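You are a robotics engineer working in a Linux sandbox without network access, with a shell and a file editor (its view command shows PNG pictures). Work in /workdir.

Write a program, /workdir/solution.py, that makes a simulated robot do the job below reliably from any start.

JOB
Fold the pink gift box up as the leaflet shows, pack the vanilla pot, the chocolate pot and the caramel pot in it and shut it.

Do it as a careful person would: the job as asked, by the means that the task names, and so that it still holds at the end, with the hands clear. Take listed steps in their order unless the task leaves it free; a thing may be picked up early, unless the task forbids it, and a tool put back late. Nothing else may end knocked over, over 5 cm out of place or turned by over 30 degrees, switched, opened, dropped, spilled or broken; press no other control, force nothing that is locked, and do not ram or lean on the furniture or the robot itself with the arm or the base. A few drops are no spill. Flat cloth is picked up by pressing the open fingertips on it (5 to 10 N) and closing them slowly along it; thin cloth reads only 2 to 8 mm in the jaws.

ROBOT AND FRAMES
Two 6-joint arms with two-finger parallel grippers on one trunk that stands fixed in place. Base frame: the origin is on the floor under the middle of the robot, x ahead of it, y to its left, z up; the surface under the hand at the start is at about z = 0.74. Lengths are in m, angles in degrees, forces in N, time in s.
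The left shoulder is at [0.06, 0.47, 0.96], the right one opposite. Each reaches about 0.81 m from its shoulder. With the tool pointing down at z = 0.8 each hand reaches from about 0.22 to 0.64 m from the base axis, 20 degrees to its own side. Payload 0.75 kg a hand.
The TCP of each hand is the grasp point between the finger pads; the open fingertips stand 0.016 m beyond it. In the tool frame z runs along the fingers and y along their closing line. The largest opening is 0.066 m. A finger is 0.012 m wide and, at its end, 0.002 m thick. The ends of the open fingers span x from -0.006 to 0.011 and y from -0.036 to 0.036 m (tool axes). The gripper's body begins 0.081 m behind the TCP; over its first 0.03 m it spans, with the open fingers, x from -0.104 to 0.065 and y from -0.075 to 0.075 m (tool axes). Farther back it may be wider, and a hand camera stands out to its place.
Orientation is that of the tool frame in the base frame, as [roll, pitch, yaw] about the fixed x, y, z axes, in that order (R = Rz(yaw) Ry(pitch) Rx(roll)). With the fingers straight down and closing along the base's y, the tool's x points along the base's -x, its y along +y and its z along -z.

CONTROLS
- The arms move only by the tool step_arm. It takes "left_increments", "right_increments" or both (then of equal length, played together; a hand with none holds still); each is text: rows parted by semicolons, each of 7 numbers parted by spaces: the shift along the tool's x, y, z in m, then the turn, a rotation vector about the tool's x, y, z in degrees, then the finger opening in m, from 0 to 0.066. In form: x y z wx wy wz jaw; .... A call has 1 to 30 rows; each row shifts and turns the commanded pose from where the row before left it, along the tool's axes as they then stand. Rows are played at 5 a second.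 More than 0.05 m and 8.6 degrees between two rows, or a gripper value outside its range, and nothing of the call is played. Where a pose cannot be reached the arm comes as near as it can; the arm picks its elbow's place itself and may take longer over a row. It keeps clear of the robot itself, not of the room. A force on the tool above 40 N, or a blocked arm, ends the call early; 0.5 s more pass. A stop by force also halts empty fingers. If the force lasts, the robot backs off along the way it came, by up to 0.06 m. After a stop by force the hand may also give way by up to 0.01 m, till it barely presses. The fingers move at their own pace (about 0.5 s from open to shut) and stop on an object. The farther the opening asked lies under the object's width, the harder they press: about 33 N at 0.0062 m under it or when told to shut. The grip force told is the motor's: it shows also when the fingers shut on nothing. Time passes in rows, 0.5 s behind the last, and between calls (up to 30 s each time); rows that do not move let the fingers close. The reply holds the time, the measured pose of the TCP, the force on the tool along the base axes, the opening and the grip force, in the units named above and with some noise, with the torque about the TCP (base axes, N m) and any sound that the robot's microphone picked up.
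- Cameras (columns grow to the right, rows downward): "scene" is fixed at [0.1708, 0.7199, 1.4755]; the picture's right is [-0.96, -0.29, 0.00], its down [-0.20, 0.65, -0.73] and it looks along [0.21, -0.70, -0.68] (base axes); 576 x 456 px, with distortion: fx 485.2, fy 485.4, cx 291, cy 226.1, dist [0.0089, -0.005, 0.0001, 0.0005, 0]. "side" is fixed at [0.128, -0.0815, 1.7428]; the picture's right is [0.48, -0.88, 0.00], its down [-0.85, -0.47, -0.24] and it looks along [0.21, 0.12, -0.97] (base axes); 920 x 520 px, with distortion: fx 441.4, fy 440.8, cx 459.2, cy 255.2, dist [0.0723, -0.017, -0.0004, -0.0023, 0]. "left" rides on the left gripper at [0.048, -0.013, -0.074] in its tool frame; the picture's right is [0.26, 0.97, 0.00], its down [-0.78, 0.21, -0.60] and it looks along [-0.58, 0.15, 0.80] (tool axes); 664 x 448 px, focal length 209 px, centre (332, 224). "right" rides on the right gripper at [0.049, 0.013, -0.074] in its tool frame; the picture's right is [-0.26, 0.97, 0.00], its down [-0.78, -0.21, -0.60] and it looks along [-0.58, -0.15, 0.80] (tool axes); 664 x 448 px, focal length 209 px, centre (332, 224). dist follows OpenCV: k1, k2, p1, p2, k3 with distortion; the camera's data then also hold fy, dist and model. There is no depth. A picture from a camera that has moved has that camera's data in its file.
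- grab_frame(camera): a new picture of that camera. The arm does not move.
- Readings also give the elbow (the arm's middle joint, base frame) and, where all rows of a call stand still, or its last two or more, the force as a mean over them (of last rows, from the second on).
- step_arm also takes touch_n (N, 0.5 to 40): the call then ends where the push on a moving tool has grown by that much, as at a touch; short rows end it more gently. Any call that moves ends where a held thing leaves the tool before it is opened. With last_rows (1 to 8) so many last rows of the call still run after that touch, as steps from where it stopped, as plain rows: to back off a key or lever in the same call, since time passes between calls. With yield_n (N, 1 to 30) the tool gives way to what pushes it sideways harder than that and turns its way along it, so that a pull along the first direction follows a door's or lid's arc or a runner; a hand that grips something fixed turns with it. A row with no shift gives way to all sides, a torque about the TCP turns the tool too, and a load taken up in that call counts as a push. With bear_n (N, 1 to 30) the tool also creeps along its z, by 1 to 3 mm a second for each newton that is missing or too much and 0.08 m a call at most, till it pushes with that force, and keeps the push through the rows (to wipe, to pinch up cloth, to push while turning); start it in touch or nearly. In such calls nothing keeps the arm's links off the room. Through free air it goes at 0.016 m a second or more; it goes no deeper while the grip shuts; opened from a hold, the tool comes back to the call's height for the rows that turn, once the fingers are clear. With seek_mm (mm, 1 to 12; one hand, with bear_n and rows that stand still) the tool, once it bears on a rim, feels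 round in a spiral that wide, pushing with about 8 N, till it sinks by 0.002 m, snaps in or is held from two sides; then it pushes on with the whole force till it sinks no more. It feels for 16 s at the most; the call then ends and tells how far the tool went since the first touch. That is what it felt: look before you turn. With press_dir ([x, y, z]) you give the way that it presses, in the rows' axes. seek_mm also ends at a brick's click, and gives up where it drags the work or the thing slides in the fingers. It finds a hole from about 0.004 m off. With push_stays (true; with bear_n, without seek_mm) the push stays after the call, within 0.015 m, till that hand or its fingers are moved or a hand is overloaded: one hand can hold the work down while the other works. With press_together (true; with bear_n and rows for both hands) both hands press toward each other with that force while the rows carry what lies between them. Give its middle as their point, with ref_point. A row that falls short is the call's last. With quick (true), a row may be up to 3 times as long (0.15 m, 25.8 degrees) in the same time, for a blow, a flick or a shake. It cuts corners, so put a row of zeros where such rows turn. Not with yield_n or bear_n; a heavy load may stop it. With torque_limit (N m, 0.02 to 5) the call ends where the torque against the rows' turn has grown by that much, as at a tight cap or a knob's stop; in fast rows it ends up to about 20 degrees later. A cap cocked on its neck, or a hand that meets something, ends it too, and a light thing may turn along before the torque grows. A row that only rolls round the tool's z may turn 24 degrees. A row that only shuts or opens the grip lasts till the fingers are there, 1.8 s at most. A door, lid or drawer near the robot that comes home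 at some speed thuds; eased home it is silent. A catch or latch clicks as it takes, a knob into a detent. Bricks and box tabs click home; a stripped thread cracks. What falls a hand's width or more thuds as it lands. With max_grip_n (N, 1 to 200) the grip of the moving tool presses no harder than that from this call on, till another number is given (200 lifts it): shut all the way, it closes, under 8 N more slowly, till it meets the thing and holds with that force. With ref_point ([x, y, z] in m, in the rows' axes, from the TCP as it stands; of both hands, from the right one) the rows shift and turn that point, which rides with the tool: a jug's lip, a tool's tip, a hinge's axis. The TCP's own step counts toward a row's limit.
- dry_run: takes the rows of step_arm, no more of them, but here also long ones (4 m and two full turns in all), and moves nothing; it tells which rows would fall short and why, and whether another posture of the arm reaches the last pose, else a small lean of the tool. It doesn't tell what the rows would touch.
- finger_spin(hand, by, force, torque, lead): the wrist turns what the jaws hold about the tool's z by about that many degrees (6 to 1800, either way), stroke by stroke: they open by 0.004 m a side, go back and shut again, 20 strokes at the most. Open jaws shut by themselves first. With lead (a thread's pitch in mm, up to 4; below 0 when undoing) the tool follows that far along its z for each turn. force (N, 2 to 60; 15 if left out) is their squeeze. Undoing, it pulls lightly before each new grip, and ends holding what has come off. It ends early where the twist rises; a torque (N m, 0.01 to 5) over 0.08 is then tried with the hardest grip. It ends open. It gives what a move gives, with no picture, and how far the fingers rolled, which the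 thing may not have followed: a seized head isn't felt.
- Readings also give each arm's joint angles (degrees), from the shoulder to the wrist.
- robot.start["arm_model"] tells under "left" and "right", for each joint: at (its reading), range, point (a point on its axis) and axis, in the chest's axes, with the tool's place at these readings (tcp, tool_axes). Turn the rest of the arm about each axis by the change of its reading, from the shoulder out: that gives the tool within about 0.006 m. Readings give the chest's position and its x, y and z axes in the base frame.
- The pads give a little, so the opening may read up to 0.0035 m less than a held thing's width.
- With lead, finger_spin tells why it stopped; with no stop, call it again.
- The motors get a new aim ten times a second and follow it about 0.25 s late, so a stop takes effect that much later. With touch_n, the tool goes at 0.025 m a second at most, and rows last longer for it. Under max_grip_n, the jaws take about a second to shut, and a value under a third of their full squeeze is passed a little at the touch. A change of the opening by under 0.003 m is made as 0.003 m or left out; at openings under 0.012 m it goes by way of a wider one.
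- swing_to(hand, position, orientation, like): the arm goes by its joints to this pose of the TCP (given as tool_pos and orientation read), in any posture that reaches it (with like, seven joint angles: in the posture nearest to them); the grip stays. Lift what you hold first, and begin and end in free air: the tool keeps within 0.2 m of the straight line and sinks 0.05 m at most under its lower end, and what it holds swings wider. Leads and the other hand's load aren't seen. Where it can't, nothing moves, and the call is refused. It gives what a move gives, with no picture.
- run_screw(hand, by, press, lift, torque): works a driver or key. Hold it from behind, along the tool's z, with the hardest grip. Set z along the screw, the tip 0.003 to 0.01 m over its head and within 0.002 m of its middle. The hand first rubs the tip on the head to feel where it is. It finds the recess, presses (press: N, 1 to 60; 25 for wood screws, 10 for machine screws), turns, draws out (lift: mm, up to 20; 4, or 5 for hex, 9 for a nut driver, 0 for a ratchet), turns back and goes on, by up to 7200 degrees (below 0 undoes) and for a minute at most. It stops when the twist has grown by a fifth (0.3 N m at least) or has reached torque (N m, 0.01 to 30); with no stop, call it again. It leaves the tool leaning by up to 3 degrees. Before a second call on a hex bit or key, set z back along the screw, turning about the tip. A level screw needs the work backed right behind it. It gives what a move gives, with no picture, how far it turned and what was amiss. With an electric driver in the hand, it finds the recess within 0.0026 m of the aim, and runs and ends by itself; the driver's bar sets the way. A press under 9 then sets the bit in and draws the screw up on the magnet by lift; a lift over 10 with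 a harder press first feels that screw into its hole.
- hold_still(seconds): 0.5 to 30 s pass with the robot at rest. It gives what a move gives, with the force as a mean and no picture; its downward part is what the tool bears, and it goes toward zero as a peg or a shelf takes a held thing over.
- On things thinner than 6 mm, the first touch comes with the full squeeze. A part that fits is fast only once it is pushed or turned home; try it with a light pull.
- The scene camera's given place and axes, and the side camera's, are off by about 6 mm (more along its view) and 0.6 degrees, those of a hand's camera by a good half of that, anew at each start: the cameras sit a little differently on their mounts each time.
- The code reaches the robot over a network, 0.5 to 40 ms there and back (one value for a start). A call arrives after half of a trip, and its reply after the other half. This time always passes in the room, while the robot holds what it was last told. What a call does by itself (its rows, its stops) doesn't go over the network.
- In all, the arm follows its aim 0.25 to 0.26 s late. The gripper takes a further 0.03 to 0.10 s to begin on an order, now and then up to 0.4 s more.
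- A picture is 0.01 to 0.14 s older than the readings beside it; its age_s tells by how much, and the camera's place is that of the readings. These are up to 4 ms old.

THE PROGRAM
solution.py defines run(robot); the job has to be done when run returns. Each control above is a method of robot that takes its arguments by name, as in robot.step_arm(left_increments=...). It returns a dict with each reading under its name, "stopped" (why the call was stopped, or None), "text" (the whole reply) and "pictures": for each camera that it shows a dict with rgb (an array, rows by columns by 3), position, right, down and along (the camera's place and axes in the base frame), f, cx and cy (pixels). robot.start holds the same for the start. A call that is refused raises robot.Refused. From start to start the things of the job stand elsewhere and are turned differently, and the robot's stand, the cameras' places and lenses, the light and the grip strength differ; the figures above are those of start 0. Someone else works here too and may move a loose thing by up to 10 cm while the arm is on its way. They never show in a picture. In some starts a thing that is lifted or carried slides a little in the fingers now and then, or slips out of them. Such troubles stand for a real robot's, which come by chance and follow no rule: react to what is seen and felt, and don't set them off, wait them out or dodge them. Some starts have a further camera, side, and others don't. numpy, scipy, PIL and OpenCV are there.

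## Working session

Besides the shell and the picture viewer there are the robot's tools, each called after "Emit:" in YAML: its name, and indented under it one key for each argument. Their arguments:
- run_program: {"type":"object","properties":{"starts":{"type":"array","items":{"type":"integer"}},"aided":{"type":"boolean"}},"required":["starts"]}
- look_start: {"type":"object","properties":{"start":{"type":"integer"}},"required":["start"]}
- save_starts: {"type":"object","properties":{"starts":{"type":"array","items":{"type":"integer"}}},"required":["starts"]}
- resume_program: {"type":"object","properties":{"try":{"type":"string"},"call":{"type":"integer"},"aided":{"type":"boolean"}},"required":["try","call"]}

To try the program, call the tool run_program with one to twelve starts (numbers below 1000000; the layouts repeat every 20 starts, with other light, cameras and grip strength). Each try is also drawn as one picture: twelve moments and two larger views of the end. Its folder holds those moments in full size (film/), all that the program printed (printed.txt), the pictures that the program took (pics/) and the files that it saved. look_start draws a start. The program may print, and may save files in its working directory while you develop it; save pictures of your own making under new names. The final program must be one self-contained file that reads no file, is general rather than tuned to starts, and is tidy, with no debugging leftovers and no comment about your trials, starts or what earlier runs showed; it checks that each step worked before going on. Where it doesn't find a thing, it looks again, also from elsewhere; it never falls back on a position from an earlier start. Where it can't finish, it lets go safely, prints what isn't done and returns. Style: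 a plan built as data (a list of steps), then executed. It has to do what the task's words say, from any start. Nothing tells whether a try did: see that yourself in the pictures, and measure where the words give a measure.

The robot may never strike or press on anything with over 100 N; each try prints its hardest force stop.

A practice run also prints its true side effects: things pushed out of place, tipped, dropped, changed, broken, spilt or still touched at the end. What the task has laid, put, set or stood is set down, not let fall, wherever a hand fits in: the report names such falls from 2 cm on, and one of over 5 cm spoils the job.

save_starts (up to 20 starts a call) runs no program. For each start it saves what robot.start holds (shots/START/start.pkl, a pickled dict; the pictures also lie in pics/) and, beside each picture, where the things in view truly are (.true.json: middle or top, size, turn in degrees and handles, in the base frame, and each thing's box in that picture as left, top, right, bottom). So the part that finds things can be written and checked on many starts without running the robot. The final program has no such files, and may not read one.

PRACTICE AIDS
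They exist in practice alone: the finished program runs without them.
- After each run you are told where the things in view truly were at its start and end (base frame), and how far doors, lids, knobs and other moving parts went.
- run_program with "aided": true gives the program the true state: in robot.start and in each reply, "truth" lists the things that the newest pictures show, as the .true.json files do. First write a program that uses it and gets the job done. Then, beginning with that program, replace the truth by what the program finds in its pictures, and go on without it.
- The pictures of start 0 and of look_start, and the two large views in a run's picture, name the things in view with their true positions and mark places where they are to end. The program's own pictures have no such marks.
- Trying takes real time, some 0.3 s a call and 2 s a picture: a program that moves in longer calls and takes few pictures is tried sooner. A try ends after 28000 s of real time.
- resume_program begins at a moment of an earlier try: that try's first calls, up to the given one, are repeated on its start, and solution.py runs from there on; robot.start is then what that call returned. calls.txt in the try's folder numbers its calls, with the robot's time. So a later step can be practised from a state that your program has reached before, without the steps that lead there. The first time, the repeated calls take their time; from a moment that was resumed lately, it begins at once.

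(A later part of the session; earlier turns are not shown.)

```bash
cd /workdir && cat src/p3_arm.py src/p4_worker.py
```

```text
from p2_vision import *


# ---------------------------------------------------------------- moving

# A waypoint: the true pose of the fingertips' middle, the opening, and the force (N) to push with.
Spot = namedtuple("Spot", "pose jaw push", defaults=(None, np.zeros(3)))
JOINT_STIFFNESS = np.array([75, 240, 300, 60, 140, 15])
SAG = np.radians([0, -0.125, -0.1, -0.42, -0.2, -1.2])
FRICTION = np.radians([[0.16, 0.28, 0.25, 0.2, 0.21, 0.13], [0, 0.06, 0.04, 0, 0, 0]])


def between(a, b, share):
    return frame(a[:3, 3] + share * (b[:3, 3] - a[:3, 3]), a[:3, :3] @ turn(share * turn_of(inv(a) @ b)))


def distance(a, b, step, swing):
    """How many steps of that length (m) and swing (degrees) lie between two poses."""
    return max(norm(a[:3, 3] - b[:3, 3]) / step, np.degrees(norm(turn_of(inv(a) @ b))) / swing)


class Arm:
    """One arm: its readings, and commands that lead it by as much as its joints' friction holds it back."""

    def __init__(self, hand, chain, start):
        self.hand, self.chain, self.lag = hand, chain, np.zeros((2, 6))
        self.read(start)
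        self.command, self.jaw, self.push, self.aim = self.pose, self.width, np.zeros(3), self.joints

    def read(self, reply):
        hand = self.hand
        axes = Rotation.from_euler("xyz", reply[hand + "_orientation"], degrees=True).as_matrix()
        self.pose = frame(reply[hand + "_tool_pos"], axes)
        self.joints = self.chain.solve(self.pose, np.radians(reply[hand + "_joint angles"])[Chain.JOINTS])[0]
        self.width, self.grip = reply[hand + "_gripper_width"], reply[hand + "_grasp_force"]
        self.force = np.array(reply[hand + "_wrist_force"])

    def dead_band(self, joints):
        """Least and greatest lead of the command at which each joint stays at rest."""
        tool, points, axes = self.chain.forward(joints)
        masses = [(0.35 * points[1] + 0.65 * points[2], 0.9, 2), ((points[2] + points[3]) / 2, 0.32, 3),
                  ((points[3] + points[4]) / 2, 0.41, 4), ((points[4] + points[5]) / 2, 0.12, 5),
                  (apply(tool, (-0.02, 0, -0.105)), 0.95, 6)]
        load = np.array([sum(m * np.cross(c - points[j], (0, 0, -9.81)) @ axes[j] for c, m, k in masses if j < k)
                         for j in range(6)])
        sag, friction = SAG * load, FRICTION[0] + FRICTION[1] * np.abs(load)
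        return np.array([sag - friction, sag + friction]) + self.lag

    def give(self, joints, push):
        """How far the joints yield when the fingertips push with that force."""
        tool, points, axes = self.chain.forward(joints)
        return np.cross(axes, (tool @ TIP)[:3, 3] - points) @ push / JOINT_STIFFNESS

    def origin(self):
        """Where the next move begins: a pushing arm goes on from its aim, a free one from where it is."""
        return self.aim if self.push.any() else self.joints

    def astray(self):
        return norm((self.chain.forward(self.aim)[0] - self.pose)[:3, 3])

    def rows(self, path, before):
        """Text rows for a path of (joint angles, jaw, push) that begins at the given joint angles."""
        before = before + self.give(before, self.push)
        lead = self.chain.solve(self.command, before)[0] - before
        rows = []
        for self.aim, self.jaw, self.push in path:
            give = self.give(self.aim, self.push)
            joints = self.aim + give
            low, high = self.dead_band(joints)
            lead = np.clip(np.clip(lead, low, high) + 6 * (joints - before) + 0.4 * give, low, high)
            pose = self.chain.forward(joints + lead)[0]
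            pose = between(self.command, pose, 1 / max(1, distance(self.command, pose, 0.048, 8.4)))
            step = inv(self.command) @ pose
            rows.append(" ".join("%.6f" % n for n in (*step[:3, 3], *np.degrees(turn_of(step)), self.jaw)))
            self.command, before = pose, joints
        self.leading = (lead - low) / (high - low)
        return "; ".join(rows)

    def learn(self):
        """After a free move: what is left of the error is the joints' sag in this posture."""
        if np.abs(self.aim - self.joints).max() < np.radians(1.5):
            share = 0.2 + 0.5 * np.array([1 - self.leading, self.leading])
            lag = np.clip(self.lag + share * (self.aim - self.joints), -0.01, 0.01)
            low, high = self.dead_band(self.joints) - self.lag + lag
            self.lag = lag + np.outer([-0.5, 0.5], np.maximum(np.radians(0.1) - (high - low), 0))


class Rig:
    """The robot, moved in terms of where its fingertips truly are."""

    def __init__(self, robot):
        self.robot, start = robot, robot.start
        chest = frame(start["chest position"], np.transpose(start["chest axes"]))
        self.chains = {h: Chain(start["arm_model"][h], chest) for h in HANDS}
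        self.arms = {h: Arm(h, self.chains[h], start) for h in HANDS}
        self.tracker = Tracker(self.chains)
        self.reply, self.clicks = start, 0

    def take(self, reply):
        self.reply = reply
        self.clicks += any(line.startswith("heard") and "click" in line for line in reply["text"].splitlines())
        for arm in self.arms.values():
            arm.read(reply)

    def wait(self, seconds):
        self.take(self.robot.hold_still(seconds=seconds))

    def anchor(self, hand):
        """Rows only shift the commanded pose. A swing to where the hand is makes that pose known."""
        arm = self.arms[hand]
        goal = arm.chain.forward(arm.joints + arm.dead_band(arm.joints).mean(0))[0]
        try:
            self.take(self.robot.swing_to(
                hand=hand, position=goal[:3, 3].tolist(), like=self.reply[hand + "_joint angles"],
                orientation=Rotation.from_matrix(goal[:3, :3]).as_euler("xyz", True).tolist()))
        except self.robot.Refused:
            goal = arm.pose
        arm.command, arm.aim, arm.push = goal, arm.joints, np.zeros(3)

    def picture(self, camera):
        data = self.robot.grab_frame(camera=camera)["pictures"][camera]
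        return Picture(camera, data, {h: a.joints for h, a in self.arms.items()},
                       {h: a.width for h, a in self.arms.items()})

    def tip(self, hand):
        """True pose of the point midway between the fingertips."""
        return self.tracker.tool(hand, self.arms[hand].joints) @ TIP

    def joints_for(self, hand, tip, near):
        tracker = self.tracker
        offsets, play = tracker.x[tracker.OFFSETS[hand]], nudge(tracker.x[tracker.PLAY[hand]])
        joints, miss = self.chains[hand].solve(tip @ inv(TIP) @ inv(play), near + offsets, safe=True)
        return joints - offsets, miss

    def straight_path(self, hand, way, step=25 * MM, swing=5.5):
        """Joint angles, opening and push, row by row through the waypoints; and the worst miss."""
        arm, path, worst = self.arms[hand], [], 0
        joints = arm.origin()
        here = Spot(self.tracker.tool(hand, joints) @ TIP, arm.jaw, arm.push)
        for spot in way:
            spot = spot._replace(jaw=here.jaw if spot.jaw is None else spot.jaw)
            count = int(max(distance(here.pose, spot.pose, step, swing), norm(spot.push - here.push) / 6)) + 1
            for share in np.arange(1, count + 1) / count:
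                goal, miss = self.joints_for(hand, between(here.pose, spot.pose, share), joints)
                parts, worst = int(np.degrees(np.abs(goal - joints).max()) / 12) + 1, max(worst, miss)
                path += [(q, spot.jaw, here.push + share * (spot.push - here.push))
                         for q in np.linspace(joints, goal, parts + 1)[1:]]
                joints = goal
            here = spot
        return path, worst

    def joint_path(self, hand, way):
        """Like straight_path, but each joint turns evenly: for long ways through free air."""
        arm, path = self.arms[hand], []
        joints, jaw = arm.origin(), arm.jaw
        for spot in way:
            tool = spot.pose @ inv(TIP)
            alike = distance(arm.chain.forward(joints)[0], tool, 0.15, 12) < 1
            goal, miss = self.joints_for(hand, spot.pose, joints if alike else arm.chain.posture(tool))
            poses = [arm.chain.forward(q)[0] for q in np.linspace(joints, goal, 9)]
            count = int(max(8 * max(distance(a, b, 30 * MM, 6.5) for a, b in zip(poses, poses[1:])),
                            np.degrees(np.abs(goal - joints).max()) / 12)) + 1
            jaw = jaw if spot.jaw is None else spot.jaw
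            path += [(q, jaw, np.zeros(3)) for q in np.linspace(joints, goal, count + 1)[1:]]
            joints = goal
        return path, miss

    def send(self, **arguments):
        """One step_arm call. If it doesn't run its course, both commanded poses have to be made known again."""
        try:
            self.take(self.robot.step_arm(**arguments))
            stopped = self.reply["stopped"]
        except self.robot.Refused as refusal:
            stopped = str(refusal)
        if stopped or any(arm.astray() > 45 * MM for arm in self.arms.values()):
            for hand in HANDS:
                self.anchor(hand)
            raise (Slip if "left the tool" in str(stopped) else Trouble)(stopped or "an arm is held up")

    def play(self, paths, free=False, **options):
        """Play the hands' paths together. After a free move, one that touches nothing firm, the arms learn."""
        count = max(len(path) for path in paths.values())
        paths = {hand: path + path[-1:] * (count - len(path)) for hand, path in paths.items()}
        for first in range(0, count, 30):
            rows = {}
            for hand, path in paths.items():
                arm = self.arms[hand]
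                rows[hand + "_increments"] = arm.rows(path[first:first + 30], arm.aim if first else arm.origin())
            self.send(**rows, **options)
        if free:
            for hand in paths:
                self.arms[hand].learn()
from p3_arm import *


# ---------------------------------------------------------------- working at the box

def tool_axes(yaw=0.0, lean_u=0.0, lean_v=0.0):
    """Tool axes in the box frame. At yaw 0 the jaws close along u with the camera in front;
    the leans (degrees) tip the gripper's body toward +u and +v."""
    return turn(np.radians([-lean_v, lean_u, 0.0])) @ turn(np.radians(yaw + 90) * W) @ np.diag([-1.0, 1, -1])


def axes_from(body, camera):
    """Tool axes with the gripper's body in one direction from the tips, and its camera toward another."""
    z = -unit(body)
    x = unit(camera - z * (camera @ z))
    return np.c_[x, np.cross(z, x), z]


def jaw_line(axes, toward):
    """The closing line of the jaws, pointing that way."""
    return axes[:, 1] * np.sign(axes[:, 1] @ toward)


class Aim(namedtuple("Aim", "point axes jaw push", defaults=(None, 0))):
    """A waypoint in the box frame (mm): the point midway between the fingertips, the tool's axes,
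    the opening (None keeps it) and the push (N; a number pushes down)."""

    def moved(self, u=0, v=0, w=0):
        return self._replace(point=np.add(self.point, (u, v, w)))

    def back(self, length):
        return self._replace(point=self.point - length * self.axes[:, 2])

    def opened(self, jaw):
        return self._replace(jaw=jaw)

    def pushing(self, push):
        return self._replace(push=push)


class Worker(Rig):
    """Moves and looks, all relative to the box."""
    PARKING = {LEFT: (0.31, 0.39, 0.90), RIGHT: (0.31, -0.15, 0.92)}
    LEAST_MATCH = 0.68

    def __init__(self, robot):
        super().__init__(robot)
        self.engaged, self.packed = dict.fromkeys(HANDS), set()
        for hand in HANDS:
            self.anchor(hand)

    def angle(self, name):
        return self.tracker.angle(name)

    def width(self, hand):
        return self.arms[hand].width / MM

    def spot(self, aim):
        desk = self.tracker.desk()
        push = -aim.push * W if np.isscalar(aim.push) else desk[:3, :3] @ aim.push
        return Spot(desk @ frame(np.multiply(aim.point, MM), aim.axes), None if aim.jaw is None else aim.jaw * MM, push)

    def aim_at(self, pose):
        pose = inv(self.tracker.desk()) @ pose
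        return Aim(pose[:3, 3] / MM, pose[:3, :3])

    def here(self, hand):
        return self.aim_at(self.tip(hand))

    def gap_to(self, hand, aim):
        return norm(self.here(hand).point - aim.point)

    def reaches(self, hand, aim):
        pose = self.spot(aim).pose
        return self.joints_for(hand, pose, self.chains[hand].posture(pose @ inv(TIP)))[1] < MM

    # ---- moving

    def both(self, ways, step=25, swing=5.5, slack=5, **options):
        """Straight moves of one or both hands through their aims, in steps of that many mm and degrees."""
        paths = {}
        for hand, way in ways.items():
            paths[hand], miss = self.straight_path(hand, [self.spot(aim) for aim in way], step * MM, swing)
            if miss > slack * MM:
                raise Trouble(f"the {hand} hand cannot reach there")
        self.play(paths, **options)

    def go(self, hand, *aims, **options):
        self.both({hand: aims}, **options)

    def glide(self, hand, *aims, **options):
        """A move that meets nothing but air or a loose flap."""
        self.go(hand, *aims, free=True, **options)

    def feel_way(self, hand, *aims, within=8.5, **options):
        """Glide, and make sure that nothing has held the hand up."""
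        self.glide(hand, *aims, **options)
        if self.gap_to(hand, aims[-1]) > within:
            raise Trouble(f"something is in the {hand} hand's way")

    def settle(self, hand, *aims, tries=1, **options):
        """Glide, then make good what is left of the error."""
        self.glide(hand, *aims, **options)
        for _ in range(tries):
            if self.gap_to(hand, aims[-1]) > 0.8:
                self.glide(hand, aims[-1])

    def squeeze(self, hand, jaw, rows=4, **options):
        """Move the jaws alone."""
        arm = self.arms[hand]
        arm.jaw = jaw * MM
        self.send(**{hand + "_increments": "; ".join([f"0 0 0 0 0 0 {arm.jaw:.4f}"] * rows)}, **options)

    def pinch(self, hands, aim_for):
        """Shut the jaws on a sheet of card, and check that it is between them."""
        self.both({hand: [aim_for(hand).opened(jaw) for jaw in (22, 12, 4, 0, 0, 0)] for hand in hands}, max_grip_n=200)
        for hand in hands:
            self.engaged[hand] = "pinch"
            if not 0.4 < self.width(hand) < 4:
                raise Trouble(f"the {hand} hand missed the card")

    def bear_down(self, hand, aim, reading):
        """Push down harder and harder, till the force reads that much or something clicks."""
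        push, clicks = 12, self.clicks
        for _ in range(5):
            self.go(hand, *[aim.pushing(push)] * 4)
            missing = reading - norm(self.arms[hand].force)
            if missing < 2 or self.clicks > clicks:
                break
            push += min(0.6 * missing, 7)

    def withdraw(self, hand, length=70, wider=16):
        """Open the jaws a little and draw the hand back along its fingers."""
        if self.engaged[hand]:
            self.engaged[hand] = None
            here, jaw = self.here(hand), min(self.width(hand) + wider, 66)
            self.go(hand, here.opened(jaw), here, here.back(10), here.back(length), slack=np.inf, max_grip_n=200)

    def obstacles(self, hand):
        other = self.arms[OTHER[hand]]
        parts = np.vstack([(part[:, None] + part).reshape(-1, 3) / 2 for part in hand_parts(other.width)])
        return np.vstack([self.tracker.faces(), apply(self.tracker.tool(other.hand, other.joints), parts)]
                         + [cap + POT_SKIN for cap in self.tracker.pots.values()])

    def parking(self, hand):
        axes = turn(-np.pi / 2 * W) @ tool_axes(0, -8 if hand == LEFT else 8)
        return self.aim_at(frame(self.PARKING[hand], axes)).opened(66)

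    def travel(self, hand, aim):
        """A long way through free air, by the shortest of some routes that keeps well off everything."""
        self.withdraw(hand)
        other = OTHER[hand]
        if not self.engaged[other] and SIDE[hand] * (aim.point - self.here(other).point)[0] < 110:
            self.park(other)
        here, points, best = self.here(hand), self.obstacles(hand), (np.inf, None)
        for detour, height in lattice((0, 1), (0, 100, 140, 180, 220)):
            rise, drop = (a.moved(w=max(height - a.point[2], 0)) for a in (here, aim))
            way = [rise] + [self.parking(hand)] * int(detour) + [drop, aim]
            path, miss = self.joint_path(hand, [self.spot(a) for a in way])
            if miss > 5 * MM:
                continue
            gaps = np.array([clearance(self.tracker.tool(hand, joints), jaw, points) for joints, jaw, _ in path]) / MM
            best = min(best, (len(path) + (np.maximum(20 - gaps, 0) ** 2).sum() / 10, path), key=lambda b: b[0])
            if gaps.min() > 20:
                break
        if best[1] is None:
            raise Trouble(f"the {hand} hand cannot reach there")
        self.play({hand: best[1]}, free=True)
        if self.gap_to(hand, aim) > 6:
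            self.anchor(hand)
            self.glide(hand, aim)

    def park(self, hand):
        if self.gap_to(hand, self.parking(hand)) > 20:
            self.travel(hand, self.parking(hand))

    def approach(self, hand, aim, folds=()):
        """Travel to a place near the work and look from there; follow the box if it has moved."""
        for _ in range(3):
            self.travel(hand, aim)
            self.look(hand, folds={name: self.angle(name) for name in folds})
            if self.gap_to(hand, aim) < 15:
                return
        raise Trouble("the box keeps moving")

    def hold_floor(self, hand, aim):
        """Pin the box to the table with one shut hand."""
        if self.engaged[hand] != "floor" or self.gap_to(hand, aim) > 8:
            self.travel(hand, aim.moved(w=100).pushing(0))
            self.engaged[hand] = "floor"
            self.glide(hand, aim.moved(w=14).pushing(0))
            self.go(hand, aim.moved(w=0.5).pushing(0), aim, step=6)

    def slide_box(self, place, press, drag=0.0):
        """With both hands on it, slide the box to a place (x, y), squared to the robot."""
        tracker = self.tracker
        goal = frame((*place, tracker.x[2]), turn(-np.pi / 2 * W))
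        holds = {hand: self.here(hand) for hand in HANDS}
        for _ in range(2):
            start = tracker.desk()
            shares = np.linspace(0, 1, int(distance(start, goal, 5 * MM, 1.5)) + 2)
            paths = {}
            for hand, hold in holds.items():
                local = frame(hold.point * MM, hold.axes)
                push = unit((goal @ local - start @ local)[:3, 3]) * drag - press * W
                way = [Spot(between(start, goal, share) @ local, None, push) for share in shares]
                paths[hand] = self.straight_path(hand, way + [Spot(goal @ local, None, -press * W)])[0]
            self.play(paths)
            left, right = (self.tip(hand)[:3, 3] for hand in HANDS)
            span, held = right - left, holds[RIGHT].point - holds[LEFT].point
            yaw = np.arctan2(span[1], span[0]) - np.arctan2(held[1], held[0])
            middle = (left + right - turn(yaw * W) @ (holds[LEFT].point + holds[RIGHT].point) * MM) / 2
            tracker.reset([0, 1, 5], [3 * MM, 3 * MM, 0.03], [*middle[:2], yaw])
            if distance(tracker.desk(), goal, 4 * MM, 1.5) < 1:
                break

    # ---- looking

    def look(self, *cameras, folds=()):
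        """Bring the belief up to date. Folds that were just worked on come with their likely angles.
        If the box is not as believed, all cameras look and the whole table is searched, then each fold's range."""
        tracker, pictures = self.tracker, [self.picture(camera) for camera in cameras]
        tracker.loosen(2 * MM)
        likely, former, before = dict(folds), {name: self.angle(name) for name in folds}, tracker.belief()
        if tracker.locate(pictures, likely, former).match < self.LEAST_MATCH:
            pictures += [self.picture(camera) for camera in (*HANDS, "scene") if camera not in cameras]
            fits = []
            for guess in [None, likely] + [former] * bool(folds):
                tracker.believe(before)
                if guess is not None:
                    for name, angle in guess.items():
                        tracker.expect(name, angle, 5)
                    tracker.search_box(pictures)
                fits.append(tracker.locate(pictures, guess or likely, likely if guess is former else former))
            best = max(fits, key=lambda fit: fit.score)
            tracker.believe(best.belief)
            if best.match < self.LEAST_MATCH - 0.1:
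                loose = {name: self.angle(name) for name in (*tracker.bent_folds(), *likely)}
                tracker.locate(pictures, loose, dict.fromkeys(loose, (-20, 80)))
        return pictures[0]

    def inspect(self, hand, **folds):
        """After work on some folds: draw back and see where they have come to rest."""
        self.withdraw(hand)
        if self.width(hand) < 60:
            self.glide(hand, self.here(hand).opened(66), slack=np.inf)
        self.look(hand, "scene", folds={name.replace("_", " "): angle for name, angle in folds.items()})
```

```bash
cd /workdir && cat src/p5_skills.py src/p6_ends.py
```

```text
from p4_worker import *


# ---------------------------------------------------------------- the flat blank

FOLDING_PLACE, PACKING_PLACE = (0.346, 0.176), (0.346, 0.06)
SET_SECONDS = 8
FLOOR_HOLDS = {"flat": Aim((75, 25, 1), tool_axes(-70, 22, -10), 0, 14),
               RIGHT: Aim((75, -8, 1), tool_axes(180, 22, -10), 0, 16),
               LEFT: Aim((-55, 0, 1), tool_axes(90, -8, -3), 0, 14)}


def find_blank(job):
    """Find the flat blank and set the cameras by it; from the parking places if it doesn't show from here."""
    tracker = job.tracker
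    for attempt in range(2):
        pictures = [job.picture(camera) for camera in (*HANDS, "scene")]
        before = tracker.belief()
        for picture in pictures[:2]:
            tracker.seat_camera(picture)
        tracker.search_box(pictures)
        if tracker.update(pictures, 45) > 0.7:
            return
        tracker.believe(before)
        job.both({hand: [job.parking(hand).moved(w=60 + 40 * attempt)] for hand in HANDS}, slack=np.inf)
    raise Trouble("the blank is not in sight")


def off_place(job, place, shift, swing):
    """Whether the box lies farther than that from a place, or more turned than that from square."""
    return distance(job.tracker.desk(), frame((*place, TABLE_Z), turn(-np.pi / 2 * W)), shift, swing) > 1


def drag_blank(job):
    """Slide the blank under two shut hands to where both arms reach all of it."""
    def hold(hand):
        aims = [Aim((142 * SIDE[hand], 0, 1.5), tool_axes(0, lean * SIDE[hand], 3), 0)
                for lean in ((8, 20, 32) if hand == LEFT else (18, 26, 34, 42))]
        return next((aim for aim in aims if job.reaches(hand, aim.moved(w=100))), aims[-1])

    for hand in HANDS:
        if job.angle("front") > 5:
            job.travel(hand, hold(hand).moved(w=100).opened(66))
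    for _ in range(8):
        holds = {hand: hold(hand) for hand in HANDS}
        for height, jaw in ((100, 66), (30, 40)):
            job.both({hand: [aim.moved(w=height).opened(jaw)] for hand, aim in holds.items()}, free=True, slack=30)
            before = job.tracker.desk()
            job.look(*HANDS)
            if height == 30 and not off_place(job, FOLDING_PLACE, 7 * MM, 2.5):
                return
            if distance(job.tracker.desk(), before, 20 * MM, 6) > 1:
                job.both({hand: [job.here(hand).moved(w=100 - height)] for hand in HANDS}, slack=30)
                break
        else:
            job.both({hand: [aim.moved(w=12)] for hand, aim in holds.items()}, free=True)
            job.both({hand: [aim, aim.pushing(7)] for hand, aim in holds.items()}, step=6)
            job.slide_box(FOLDING_PLACE, press=7, drag=5)
            job.both({hand: [aim, aim.moved(w=15)] for hand, aim in holds.items()})
    raise Trouble("the blank does not stay in place")


def pry(job, name, edge, outward, roll, grip):
    """Start a flap that lies flat: one fingertip stands on the card, the other nips the flap's
    edge, and the hand rolls about the first."""
    heel = np.array([*edge, 0]) - 65.5 * outward
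    upright = tool_axes(90 if outward[1] else 0)

    def aim(width, angle, lift=0):
        way = outward * cos(angle) + W * sin(angle)
        return Aim(heel + way * (2 + width / 2) + lift * W, turn(np.cross(outward, W) * np.radians(angle)) @ upright, width)

    if edge[0] < 0:
        job.hold_floor(RIGHT, FLOOR_HOLDS["flat"])
    else:
        job.park(RIGHT)
    job.approach(LEFT, aim(66, 0, 50))
    for angle in (-1.4, -2.2, -0.8, -2.8):
        job.settle(LEFT, aim(66, angle, 9), tries=2, max_grip_n=grip)
        job.engaged[LEFT] = "pry"
        job.go(LEFT, aim(66, angle, 1.5), aim(66, angle).pushing(14), step=4)
        press = 14 + np.clip(27 - norm(job.arms[LEFT].force), -5, 5)
        job.go(LEFT, aim(66, angle).pushing(press))
        job.squeeze(LEFT, 42)
        width = job.width(LEFT)
        if width > 56:
            break
        job.go(LEFT, aim(width, angle, 7))
    for angles, least in ((np.r_[ramp(angle, 1, 0.3), ramp(1, 3, 0.5), ramp(3, 14, 1)], 56),
                          (ramp(14, roll, 1.5), 47), ([roll] * 16, 47)):
        if job.width(LEFT) > least:
            job.go(LEFT, *[aim(width - 7 * (a / 42) ** 2, a).opened(42).pushing(press) for a in angles])
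            angle = angles[-1]
    width = job.width(LEFT)
    wider = min(width + 7, 66)
    job.go(LEFT, aim(width, angle, 0.5).pushing(0.3 * press), aim(wider, angle, 4), aim(wider, angle, 10),
           aim(wider, angle / 2, 45), aim(66, 0, 70))
    job.engaged[LEFT] = None
    job.inspect(LEFT, **{name: max(angle / 2, 0)})


# ---------------------------------------------------------------- front and back walls, ears

def wall_frame(wall, angle):
    """The foot of a long wall at that angle, the way up it, and its inner side."""
    way = V if wall == "back" else -V
    return 51 * way + 0.75 * W, way * cos(angle) + W * sin(angle), W * cos(angle) - way * sin(angle)


def fold_front(job):
    """Push the front wall well past upright with one finger, so that it springs back to about upright."""
    axes = tool_axes(90, -20, -3)

    def aim(angle, gap=0, force=0):
        foot, up, inner = wall_frame("front", angle)
        hang = np.interp(angle, [20, 50], [8, 13]) * wall_frame("front", max(angle, 90))[1]
        tip = foot + 55.8 * up - hang - np.interp(angle, [20, 90, 150], [0, 0.75, 3.3]) * inner + 22 * U - gap * V
        return Aim(tip + 33 * jaw_line(axes, V), axes, 66, force * inner + np.interp(angle, [30, 70], [3, 0]) * V * (force > 0))

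    job.hold_floor(RIGHT, FLOOR_HOLDS["flat"])
    job.approach(LEFT, aim(job.angle("front"), 7).moved(w=60))
    start = max(job.angle("front"), 13)
    job.glide(LEFT, aim(start, 7).moved(w=15))
    job.settle(LEFT, aim(start, 7))
    job.engaged[LEFT] = "push"
    job.go(LEFT, aim(start, 0, 0.5), step=4)
    job.go(LEFT, *[aim(angle, 0, np.interp(angle, [20, 160], [1, 4])) for angle in ramp(start, 151, 3)])
    job.wait(SET_SECONDS)
    job.go(LEFT, *[aim(angle, 0, 1) for angle in ramp(151, 100, 4)], aim(95, 8))
    for side in HANDS:
        job.tracker.expect(side + " front ear", -11, 4)
    job.inspect(LEFT, front=86)


def from_left(angle, tilt, rise=0):
    """Tool axes that come from the left at a sheet that slopes up to the back, with the jaws across it."""
    _, up, inner = wall_frame("back", angle)
    return axes_from(cos(rise) * (sin(tilt) * up - cos(tilt) * U) + sin(rise) * inner, up)


def raise_back(job):
    """Slip a finger under the left wing and on under the lid, and swing lid and back wall upright."""
    def aim(angle, u=-80):
        _, up, inner = wall_frame("back", angle)
        axes = from_left(angle, np.interp(angle, [0, 90], [0, 35]), np.interp(angle, [0, 45, 90], [36, 18, 12]))
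        return Aim((u, 51, 6 * cos(angle)) + 115 * up + 30 * jaw_line(axes, inner), axes, 60)

    job.hold_floor(RIGHT, FLOOR_HOLDS[RIGHT])
    start = job.angle("back") * (job.angle("back") > 6)
    job.approach(LEFT, aim(start, -168).moved(w=35))
    job.settle(LEFT, aim(start, -160), tries=3)
    job.engaged[LEFT] = "push"
    job.go(LEFT, aim(start), step=8)
    job.go(LEFT, *[aim(angle) for angle in ramp(start, 90, 5)])
    job.wait(SET_SECONDS)
    job.go(LEFT, *[aim(angle) for angle in ramp(90, 50, 5)], aim(50, -140))
    job.tracker.expect("left wing", job.angle("left wing"), 8)
    job.inspect(LEFT, back=48)


def crease_back(job):
    """Pinch the lid near its hinge and fold the back wall far over; the lid bends back and stays out of the way."""
    def aim(angle, lid, effort=0):
        foot, up, inner = wall_frame("back", angle)
        push = np.interp(angle, [50, 100, 128, 151], [0, 4.5, 4, 0]) * inner - np.interp(angle, [65, 90, 128, 151], [0, 11, 8, 0]) * W
        return Aim(foot + 55.8 * up - 84 * U + 20 * wall_frame("back", angle + lid)[1], from_left(angle + lid, 40), 0, effort * push)

    job.hold_floor(RIGHT, FLOOR_HOLDS[RIGHT])
    job.approach(LEFT, aim(job.angle("back"), job.angle("lid")).opened(60).back(90))
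    start, lid = job.angle("back"), job.angle("lid")
    job.engaged[LEFT] = "pinch"
    job.settle(LEFT, aim(start, lid).opened(50))
    job.pinch([LEFT], lambda _: aim(start, lid))
    job.go(LEFT, *[aim(*both, 1) for both in ramp((start, lid), (128, -62), 3)])
    job.park(RIGHT)
    job.go(LEFT, *[aim(*both, 1) for both in ramp((128, -62), (151, -65), 3)])
    job.wait(SET_SECONDS)
    job.go(LEFT, *[aim(*both) for both in ramp((151, -65), (82, -37), 3)])
    job.withdraw(LEFT, 100, wider=48)
    job.tracker.loosen(4 * MM)
    job.tracker.expect("left wing", 12, 6)
    job.inspect(LEFT, back=80, lid=-37)


def fold_ear(job, hand, wall):
    """Push an ear well past its place with the shut fingers while the other hand pins the floor."""
    name, out = f"{hand} {wall} ear", SIDE[hand] * U

    def aim(angle, gap=0):
        foot, up, inner = wall_frame(wall, job.angle(wall))
        along, outer = out * cos(angle) + inner * sin(angle), out * sin(angle) - inner * cos(angle)
        point = (foot + 103.5 * out + np.interp(angle, [0, 150], [29, 25]) * up
                 + np.interp(angle, [0, 50], [41, 38]) * along + (4.5 + gap) * outer)
        if wall == "front":
            axes = tool_axes(95, SIDE[hand] * 22, np.interp(angle, [0, 130], [0, 4]))
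        elif hand == LEFT:
            axes = tool_axes(105, np.interp(angle, [0, 60], [-40, -36]), np.interp(angle, [0, 130], [-10, -20]))
        else:
            axes = tool_axes(70, np.interp(angle, [0, 90], [36, 22]), np.interp(angle, [0, 130], [0, -20]))
        return Aim(point, axes, 0)

    if job.engaged[hand]:
        job.park(hand)
    job.hold_floor(OTHER[hand], FLOOR_HOLDS[OTHER[hand]])
    job.approach(hand, aim(job.angle(name), 10).back(70).opened(66))
    start = job.angle(name)
    job.glide(hand, aim(start, 10).back(40))
    job.engaged[hand] = "push"
    job.settle(hand, aim(start, 10))
    for first, last in ((start, max(start, 60)), (max(start, 60), 100), (100, 150)):
        job.glide(hand, *[aim(angle) for angle in ramp(first, last, 8)])
    job.wait(SET_SECONDS)
    job.glide(hand, *[aim(angle) for angle in ramp(150, 90, 8)], aim(90, 10))
    job.inspect(hand, **{name: 85, wall: min(job.angle(wall), 78 if wall == "front" else 70)})


def stand_wall(job, wall):
    """Pinch a long wall's left ear and bring the wall upright; the back wall is held there, and with it the box."""
    back = wall == "back"

    def aim(angle):
        foot, up, inner = wall_frame(wall, angle)
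        lean = -14 + 0.9 * (92 - angle) if back else 2 - 0.9 * (92 - angle)
        return Aim(foot - 103.5 * U + (9 if back else 30) * up + 32.5 * inner, tool_axes(180, 0, lean), 0)

    job.park(RIGHT)
    job.approach(LEFT, aim(job.angle(wall)).moved(w=95 if back else 75).opened(66), folds=(wall, f"left {wall} ear"))
    start, end = min(job.angle(wall), 88), 95
    job.engaged[LEFT] = "pinch"
    job.settle(LEFT, *[aim(start).moved(w=height).opened(32) for height in (55, 20, 0)])
    job.pinch([LEFT], lambda _: aim(start))
    job.go(LEFT, *[aim(angle).pushing(4 * (angle - start) / (end - start)) for angle in ramp(start, end, 2)])
    job.tracker.expect(f"left {wall} ear", 90, 2)
    if back:
        job.go(LEFT, job.here(LEFT).pushing(14))
        job.tracker.expect(wall, 92, 2)
        job.engaged[LEFT] = "ear"
    else:
        job.wait(SET_SECONDS)
        job.go(LEFT, aim(90))
        job.inspect(LEFT, front=87)
from p5_skills import *


# ---------------------------------------------------------------- the end walls
# These moves lie in a plane across the end: places are (outward from the box's middle, up), in mm.

def slope(angle):
    return np.array([cos(angle), sin(angle)])


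def end_aim(hand, tip, width, lean, push=0):
    """The outer fingertip at a place, the other a width inward of it, the hand leaning outward."""
    side = SIDE[hand]
    forward = np.interp(lean, [0, 28, 44], [-13, -2, 0]) if hand == LEFT else np.interp(lean, [0, 20, 44], [-18, -8, 2])
    out, up = np.array(tip) - width / 2 * slope(-lean)
    axes = turn(side * np.radians(lean) * V) @ tool_axes(0, 0, forward)
    return Aim(np.array([side * out, -8 if hand == LEFT else 0, up]), axes, width, push)


def ridge(outer, top):
    """Where the top strip meets the inner wall, for these angles of outer wall and strip."""
    return np.array([105.8, 0.75]) + 55.9 * slope(outer) + 5 * slope(outer + top)


def clamp_end(job, hand, push=12):
    """Grip a locked end wall low down, which presses it home and holds the box."""
    def aim(height, jaw):
        return end_aim(hand, (103.3, height), 0, 0).opened(jaw)

    if job.engaged[hand] != "end":
        job.approach(hand, aim(95, 66))
        job.engaged[hand] = "end"
        job.glide(hand, aim(70, 30), aim(20, 30))
        job.go(hand, aim(8, 30), aim(5, 12), aim(3, 12).pushing(min(push, 4)))
        job.go(hand, *[aim(3, 0).pushing(min(push, 6))] * 3, aim(2, 0).pushing(push), max_grip_n=200)


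def hold_for_end(job, hand):
    """The other hand holds the box: by the back ear while no end is locked, then by the locked end."""
    if hand == LEFT:
        clamp_end(job, RIGHT)
    elif job.engaged[LEFT] != "ear":
        stand_wall(job, "back")


def raise_end(job, hand):
    """Scoop the inner wall up, pinch it and pull the outer wall up by it."""
    def scoop(angle):
        return end_aim(hand, ridge(np.interp(angle, [25, 63], [0, 4]), 5) + 54.3 * slope(angle) - 17 * slope(63), 30, 27)

    def pull(outer):
        inner = np.interp(outer, [4, 40, 80], [63, 75, 90])
        return end_aim(hand, ridge(outer, 5) + 39 * slope(inner), 0, 90 - inner)

    hold_for_end(job, hand)
    start = end_aim(hand, (230, 7), 30, 27)
    job.approach(hand, start.moved(w=100).opened(66))
    job.glide(hand, start.moved(w=15))
    job.settle(hand, start)
    job.engaged[hand] = "pinch"
    job.go(hand, *[scoop(angle) for angle in ramp(22, 63, 4)],
           *[end_aim(hand, ridge(4, 5) + 39 * slope(63), width, 27) for width in (20, 10, 1)],
           pull(4), pull(4), pull(4), max_grip_n=200)
    if not 0.4 < job.width(hand) < 4:
        raise Trouble(f"the {hand} hand missed the inner wall")
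    job.go(hand, *[pull(angle) for angle in ramp(4, 80, 4)])
    if hand == RIGHT:
        job.slide_box(PACKING_PLACE, press=2)
        job.go(LEFT, job.here(LEFT).pushing(14))
    job.wait(SET_SECONDS)
    job.go(hand, *[pull(angle) for angle in ramp(80, 48, 6)], pull(48).opened(40))
    job.withdraw(hand, 40)
    job.inspect(hand, **{hand + " outer": 42, hand + " inner": 25})


def roll_over(job, hand):
    """Push the outer wall upright and the inner wall over and down, then squeeze the two together."""
    def by_inner_tip(out, up, width, lean):
        return end_aim(hand, (out, up) + width * slope(-lean), width, lean)

    if job.angle(hand + " inner") < 50:
        legs = [[(195, 72, 0, 25)], [(170, 74, 0, 25), (150, 84, 0, 27), (130, 90, 0, 30)],
                [(112, 91, 20, 36), (96, 87, 45, 44)], [(83, 77, 54, 44), (74, 66, 46, 34)]]
    else:
        legs = [[(122, 78, 60, 44)], [(92, 82, 60, 44), (71, 77, 54, 40)]]
    job.travel(hand, by_inner_tip(*legs[0][0]).moved(w=50))
    job.engaged[hand] = "push"
    for leg in legs + [[(69, 55, 41, 20), (69, 44, 39, 8)]]:
        job.glide(hand, *[by_inner_tip(*place) for place in leg], step=6, swing=4)
    for way in ([end_aim(hand, (107.5, 38), width, 0) for width in (32, 26, 20, 15, 10)],
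                [end_aim(hand, (106.8, 38), 6, 0).opened(0)] * 6):
        with suppress(Slip):    # the inner wall may give way under the finger
            job.go(hand, *way, max_grip_n=200)
    if job.width(hand) > 6:
        job.squeeze(hand, 0)
    if not 4 < job.width(hand) < 8:
        raise Trouble("the double wall is not between the fingers")


def press_strip(job, hand):
    """The inner finger keeps the inner wall over its slot while the outer one swings up on the ridge and presses it down."""
    out, clicks = SIDE[hand] * U, job.clicks

    def aim(swing, width, height, share=1, reach=0):
        body = unit(W - share * 0.29 * out - (0.3 + share * 0.17) * V)
        across = out * cos(swing + reach) + V * sin(swing + reach)
        span = width * unit(across * body[2] - W * (across @ body))
        inner = (100.8 + reach - 4.8 * sin(swing)) * out - 15 * sin(swing) * V + height * W
        return Aim(inner + span / 2, axes_from(body, SIDE[hand] * np.cross(span, body)), width, 4 * out)

    job.go(hand, aim(0, 6, 38, 0).opened(0))
    job.go(hand, *[aim(swing, np.interp(swing, [0, 55], [10, 58]), np.interp(swing, [30, 70], [38, 42]), min(swing / 25, 1))
                   for swing in ramp(0, 84, 4)], aim(84, 58, 42))
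    job.go(hand, aim(84, 58, 36), aim(84, 58, 35).pushing(3 * out - 6 * W), step=2)
    for reach in (2, 4, 0):
        if job.clicks == clicks:
            job.go(hand, *[aim(84, 58, 34, reach=reach).pushing(2 * out - 8 * W)] * 4)
            job.bear_down(hand, aim(84, 58, 33, reach=reach), 34)
    job.go(hand, aim(84, 58, 34).pushing(0), aim(84, 58, 42, reach=-4).pushing(0), job.here(hand).moved(w=25).pushing(0))


def lock_end(job, hand):
    """Roll the inner wall over and press the strip down till the tab clicks into the floor."""
    rests = {LEFT: Aim((-140, 0, 1.5), tool_axes(0, -12, 3), 0, 12), RIGHT: Aim((104, 0, 57.5), tool_axes(-90, 18, -5), 0, 12)}
    tracker, clicks = job.tracker, job.clicks
    hold_for_end(job, hand)
    if hand == RIGHT:
        job.go(LEFT, job.here(LEFT).pushing(6))
    try:
        roll_over(job, hand)
        for name, angle in (("outer", 89), ("top", 50), ("inner", 130)):
            tracker.expect(f"{hand} {name}", angle, 2)
        job.hold_floor(OTHER[hand], rests[OTHER[hand]])
        press_strip(job, hand)
    finally:
        for name, angle in (("outer", 52), ("top", 40), ("inner", 72)):
            tracker.expect(f"{hand} {name}", angle, 6)
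    if job.clicks == clicks:
        raise Trouble("the tab has not clicked")
    for name, angle in (("outer", 89.5), ("top", 92), ("inner", 88), ("front ear", 90), ("back ear", 90)):
        tracker.lock(f"{hand} {name}", angle)
    for name in ("front", "back"):
        tracker.lock(name, 89.5)
    job.inspect(hand)


def slide_to_pots(job):
    """Take the box by both ends to where the right hand reaches all of its floor, unless it stands there."""
    if off_place(job, PACKING_PLACE, 16 * MM, 5):
        for hand in HANDS:
            clamp_end(job, hand, push=2)
        job.slide_box(PACKING_PLACE, press=2)
        for hand in HANDS:
            job.withdraw(hand, 100)
        job.inspect(RIGHT)
        if off_place(job, PACKING_PLACE, 20 * MM, 7):
            raise Trouble("the box has not come along")
```

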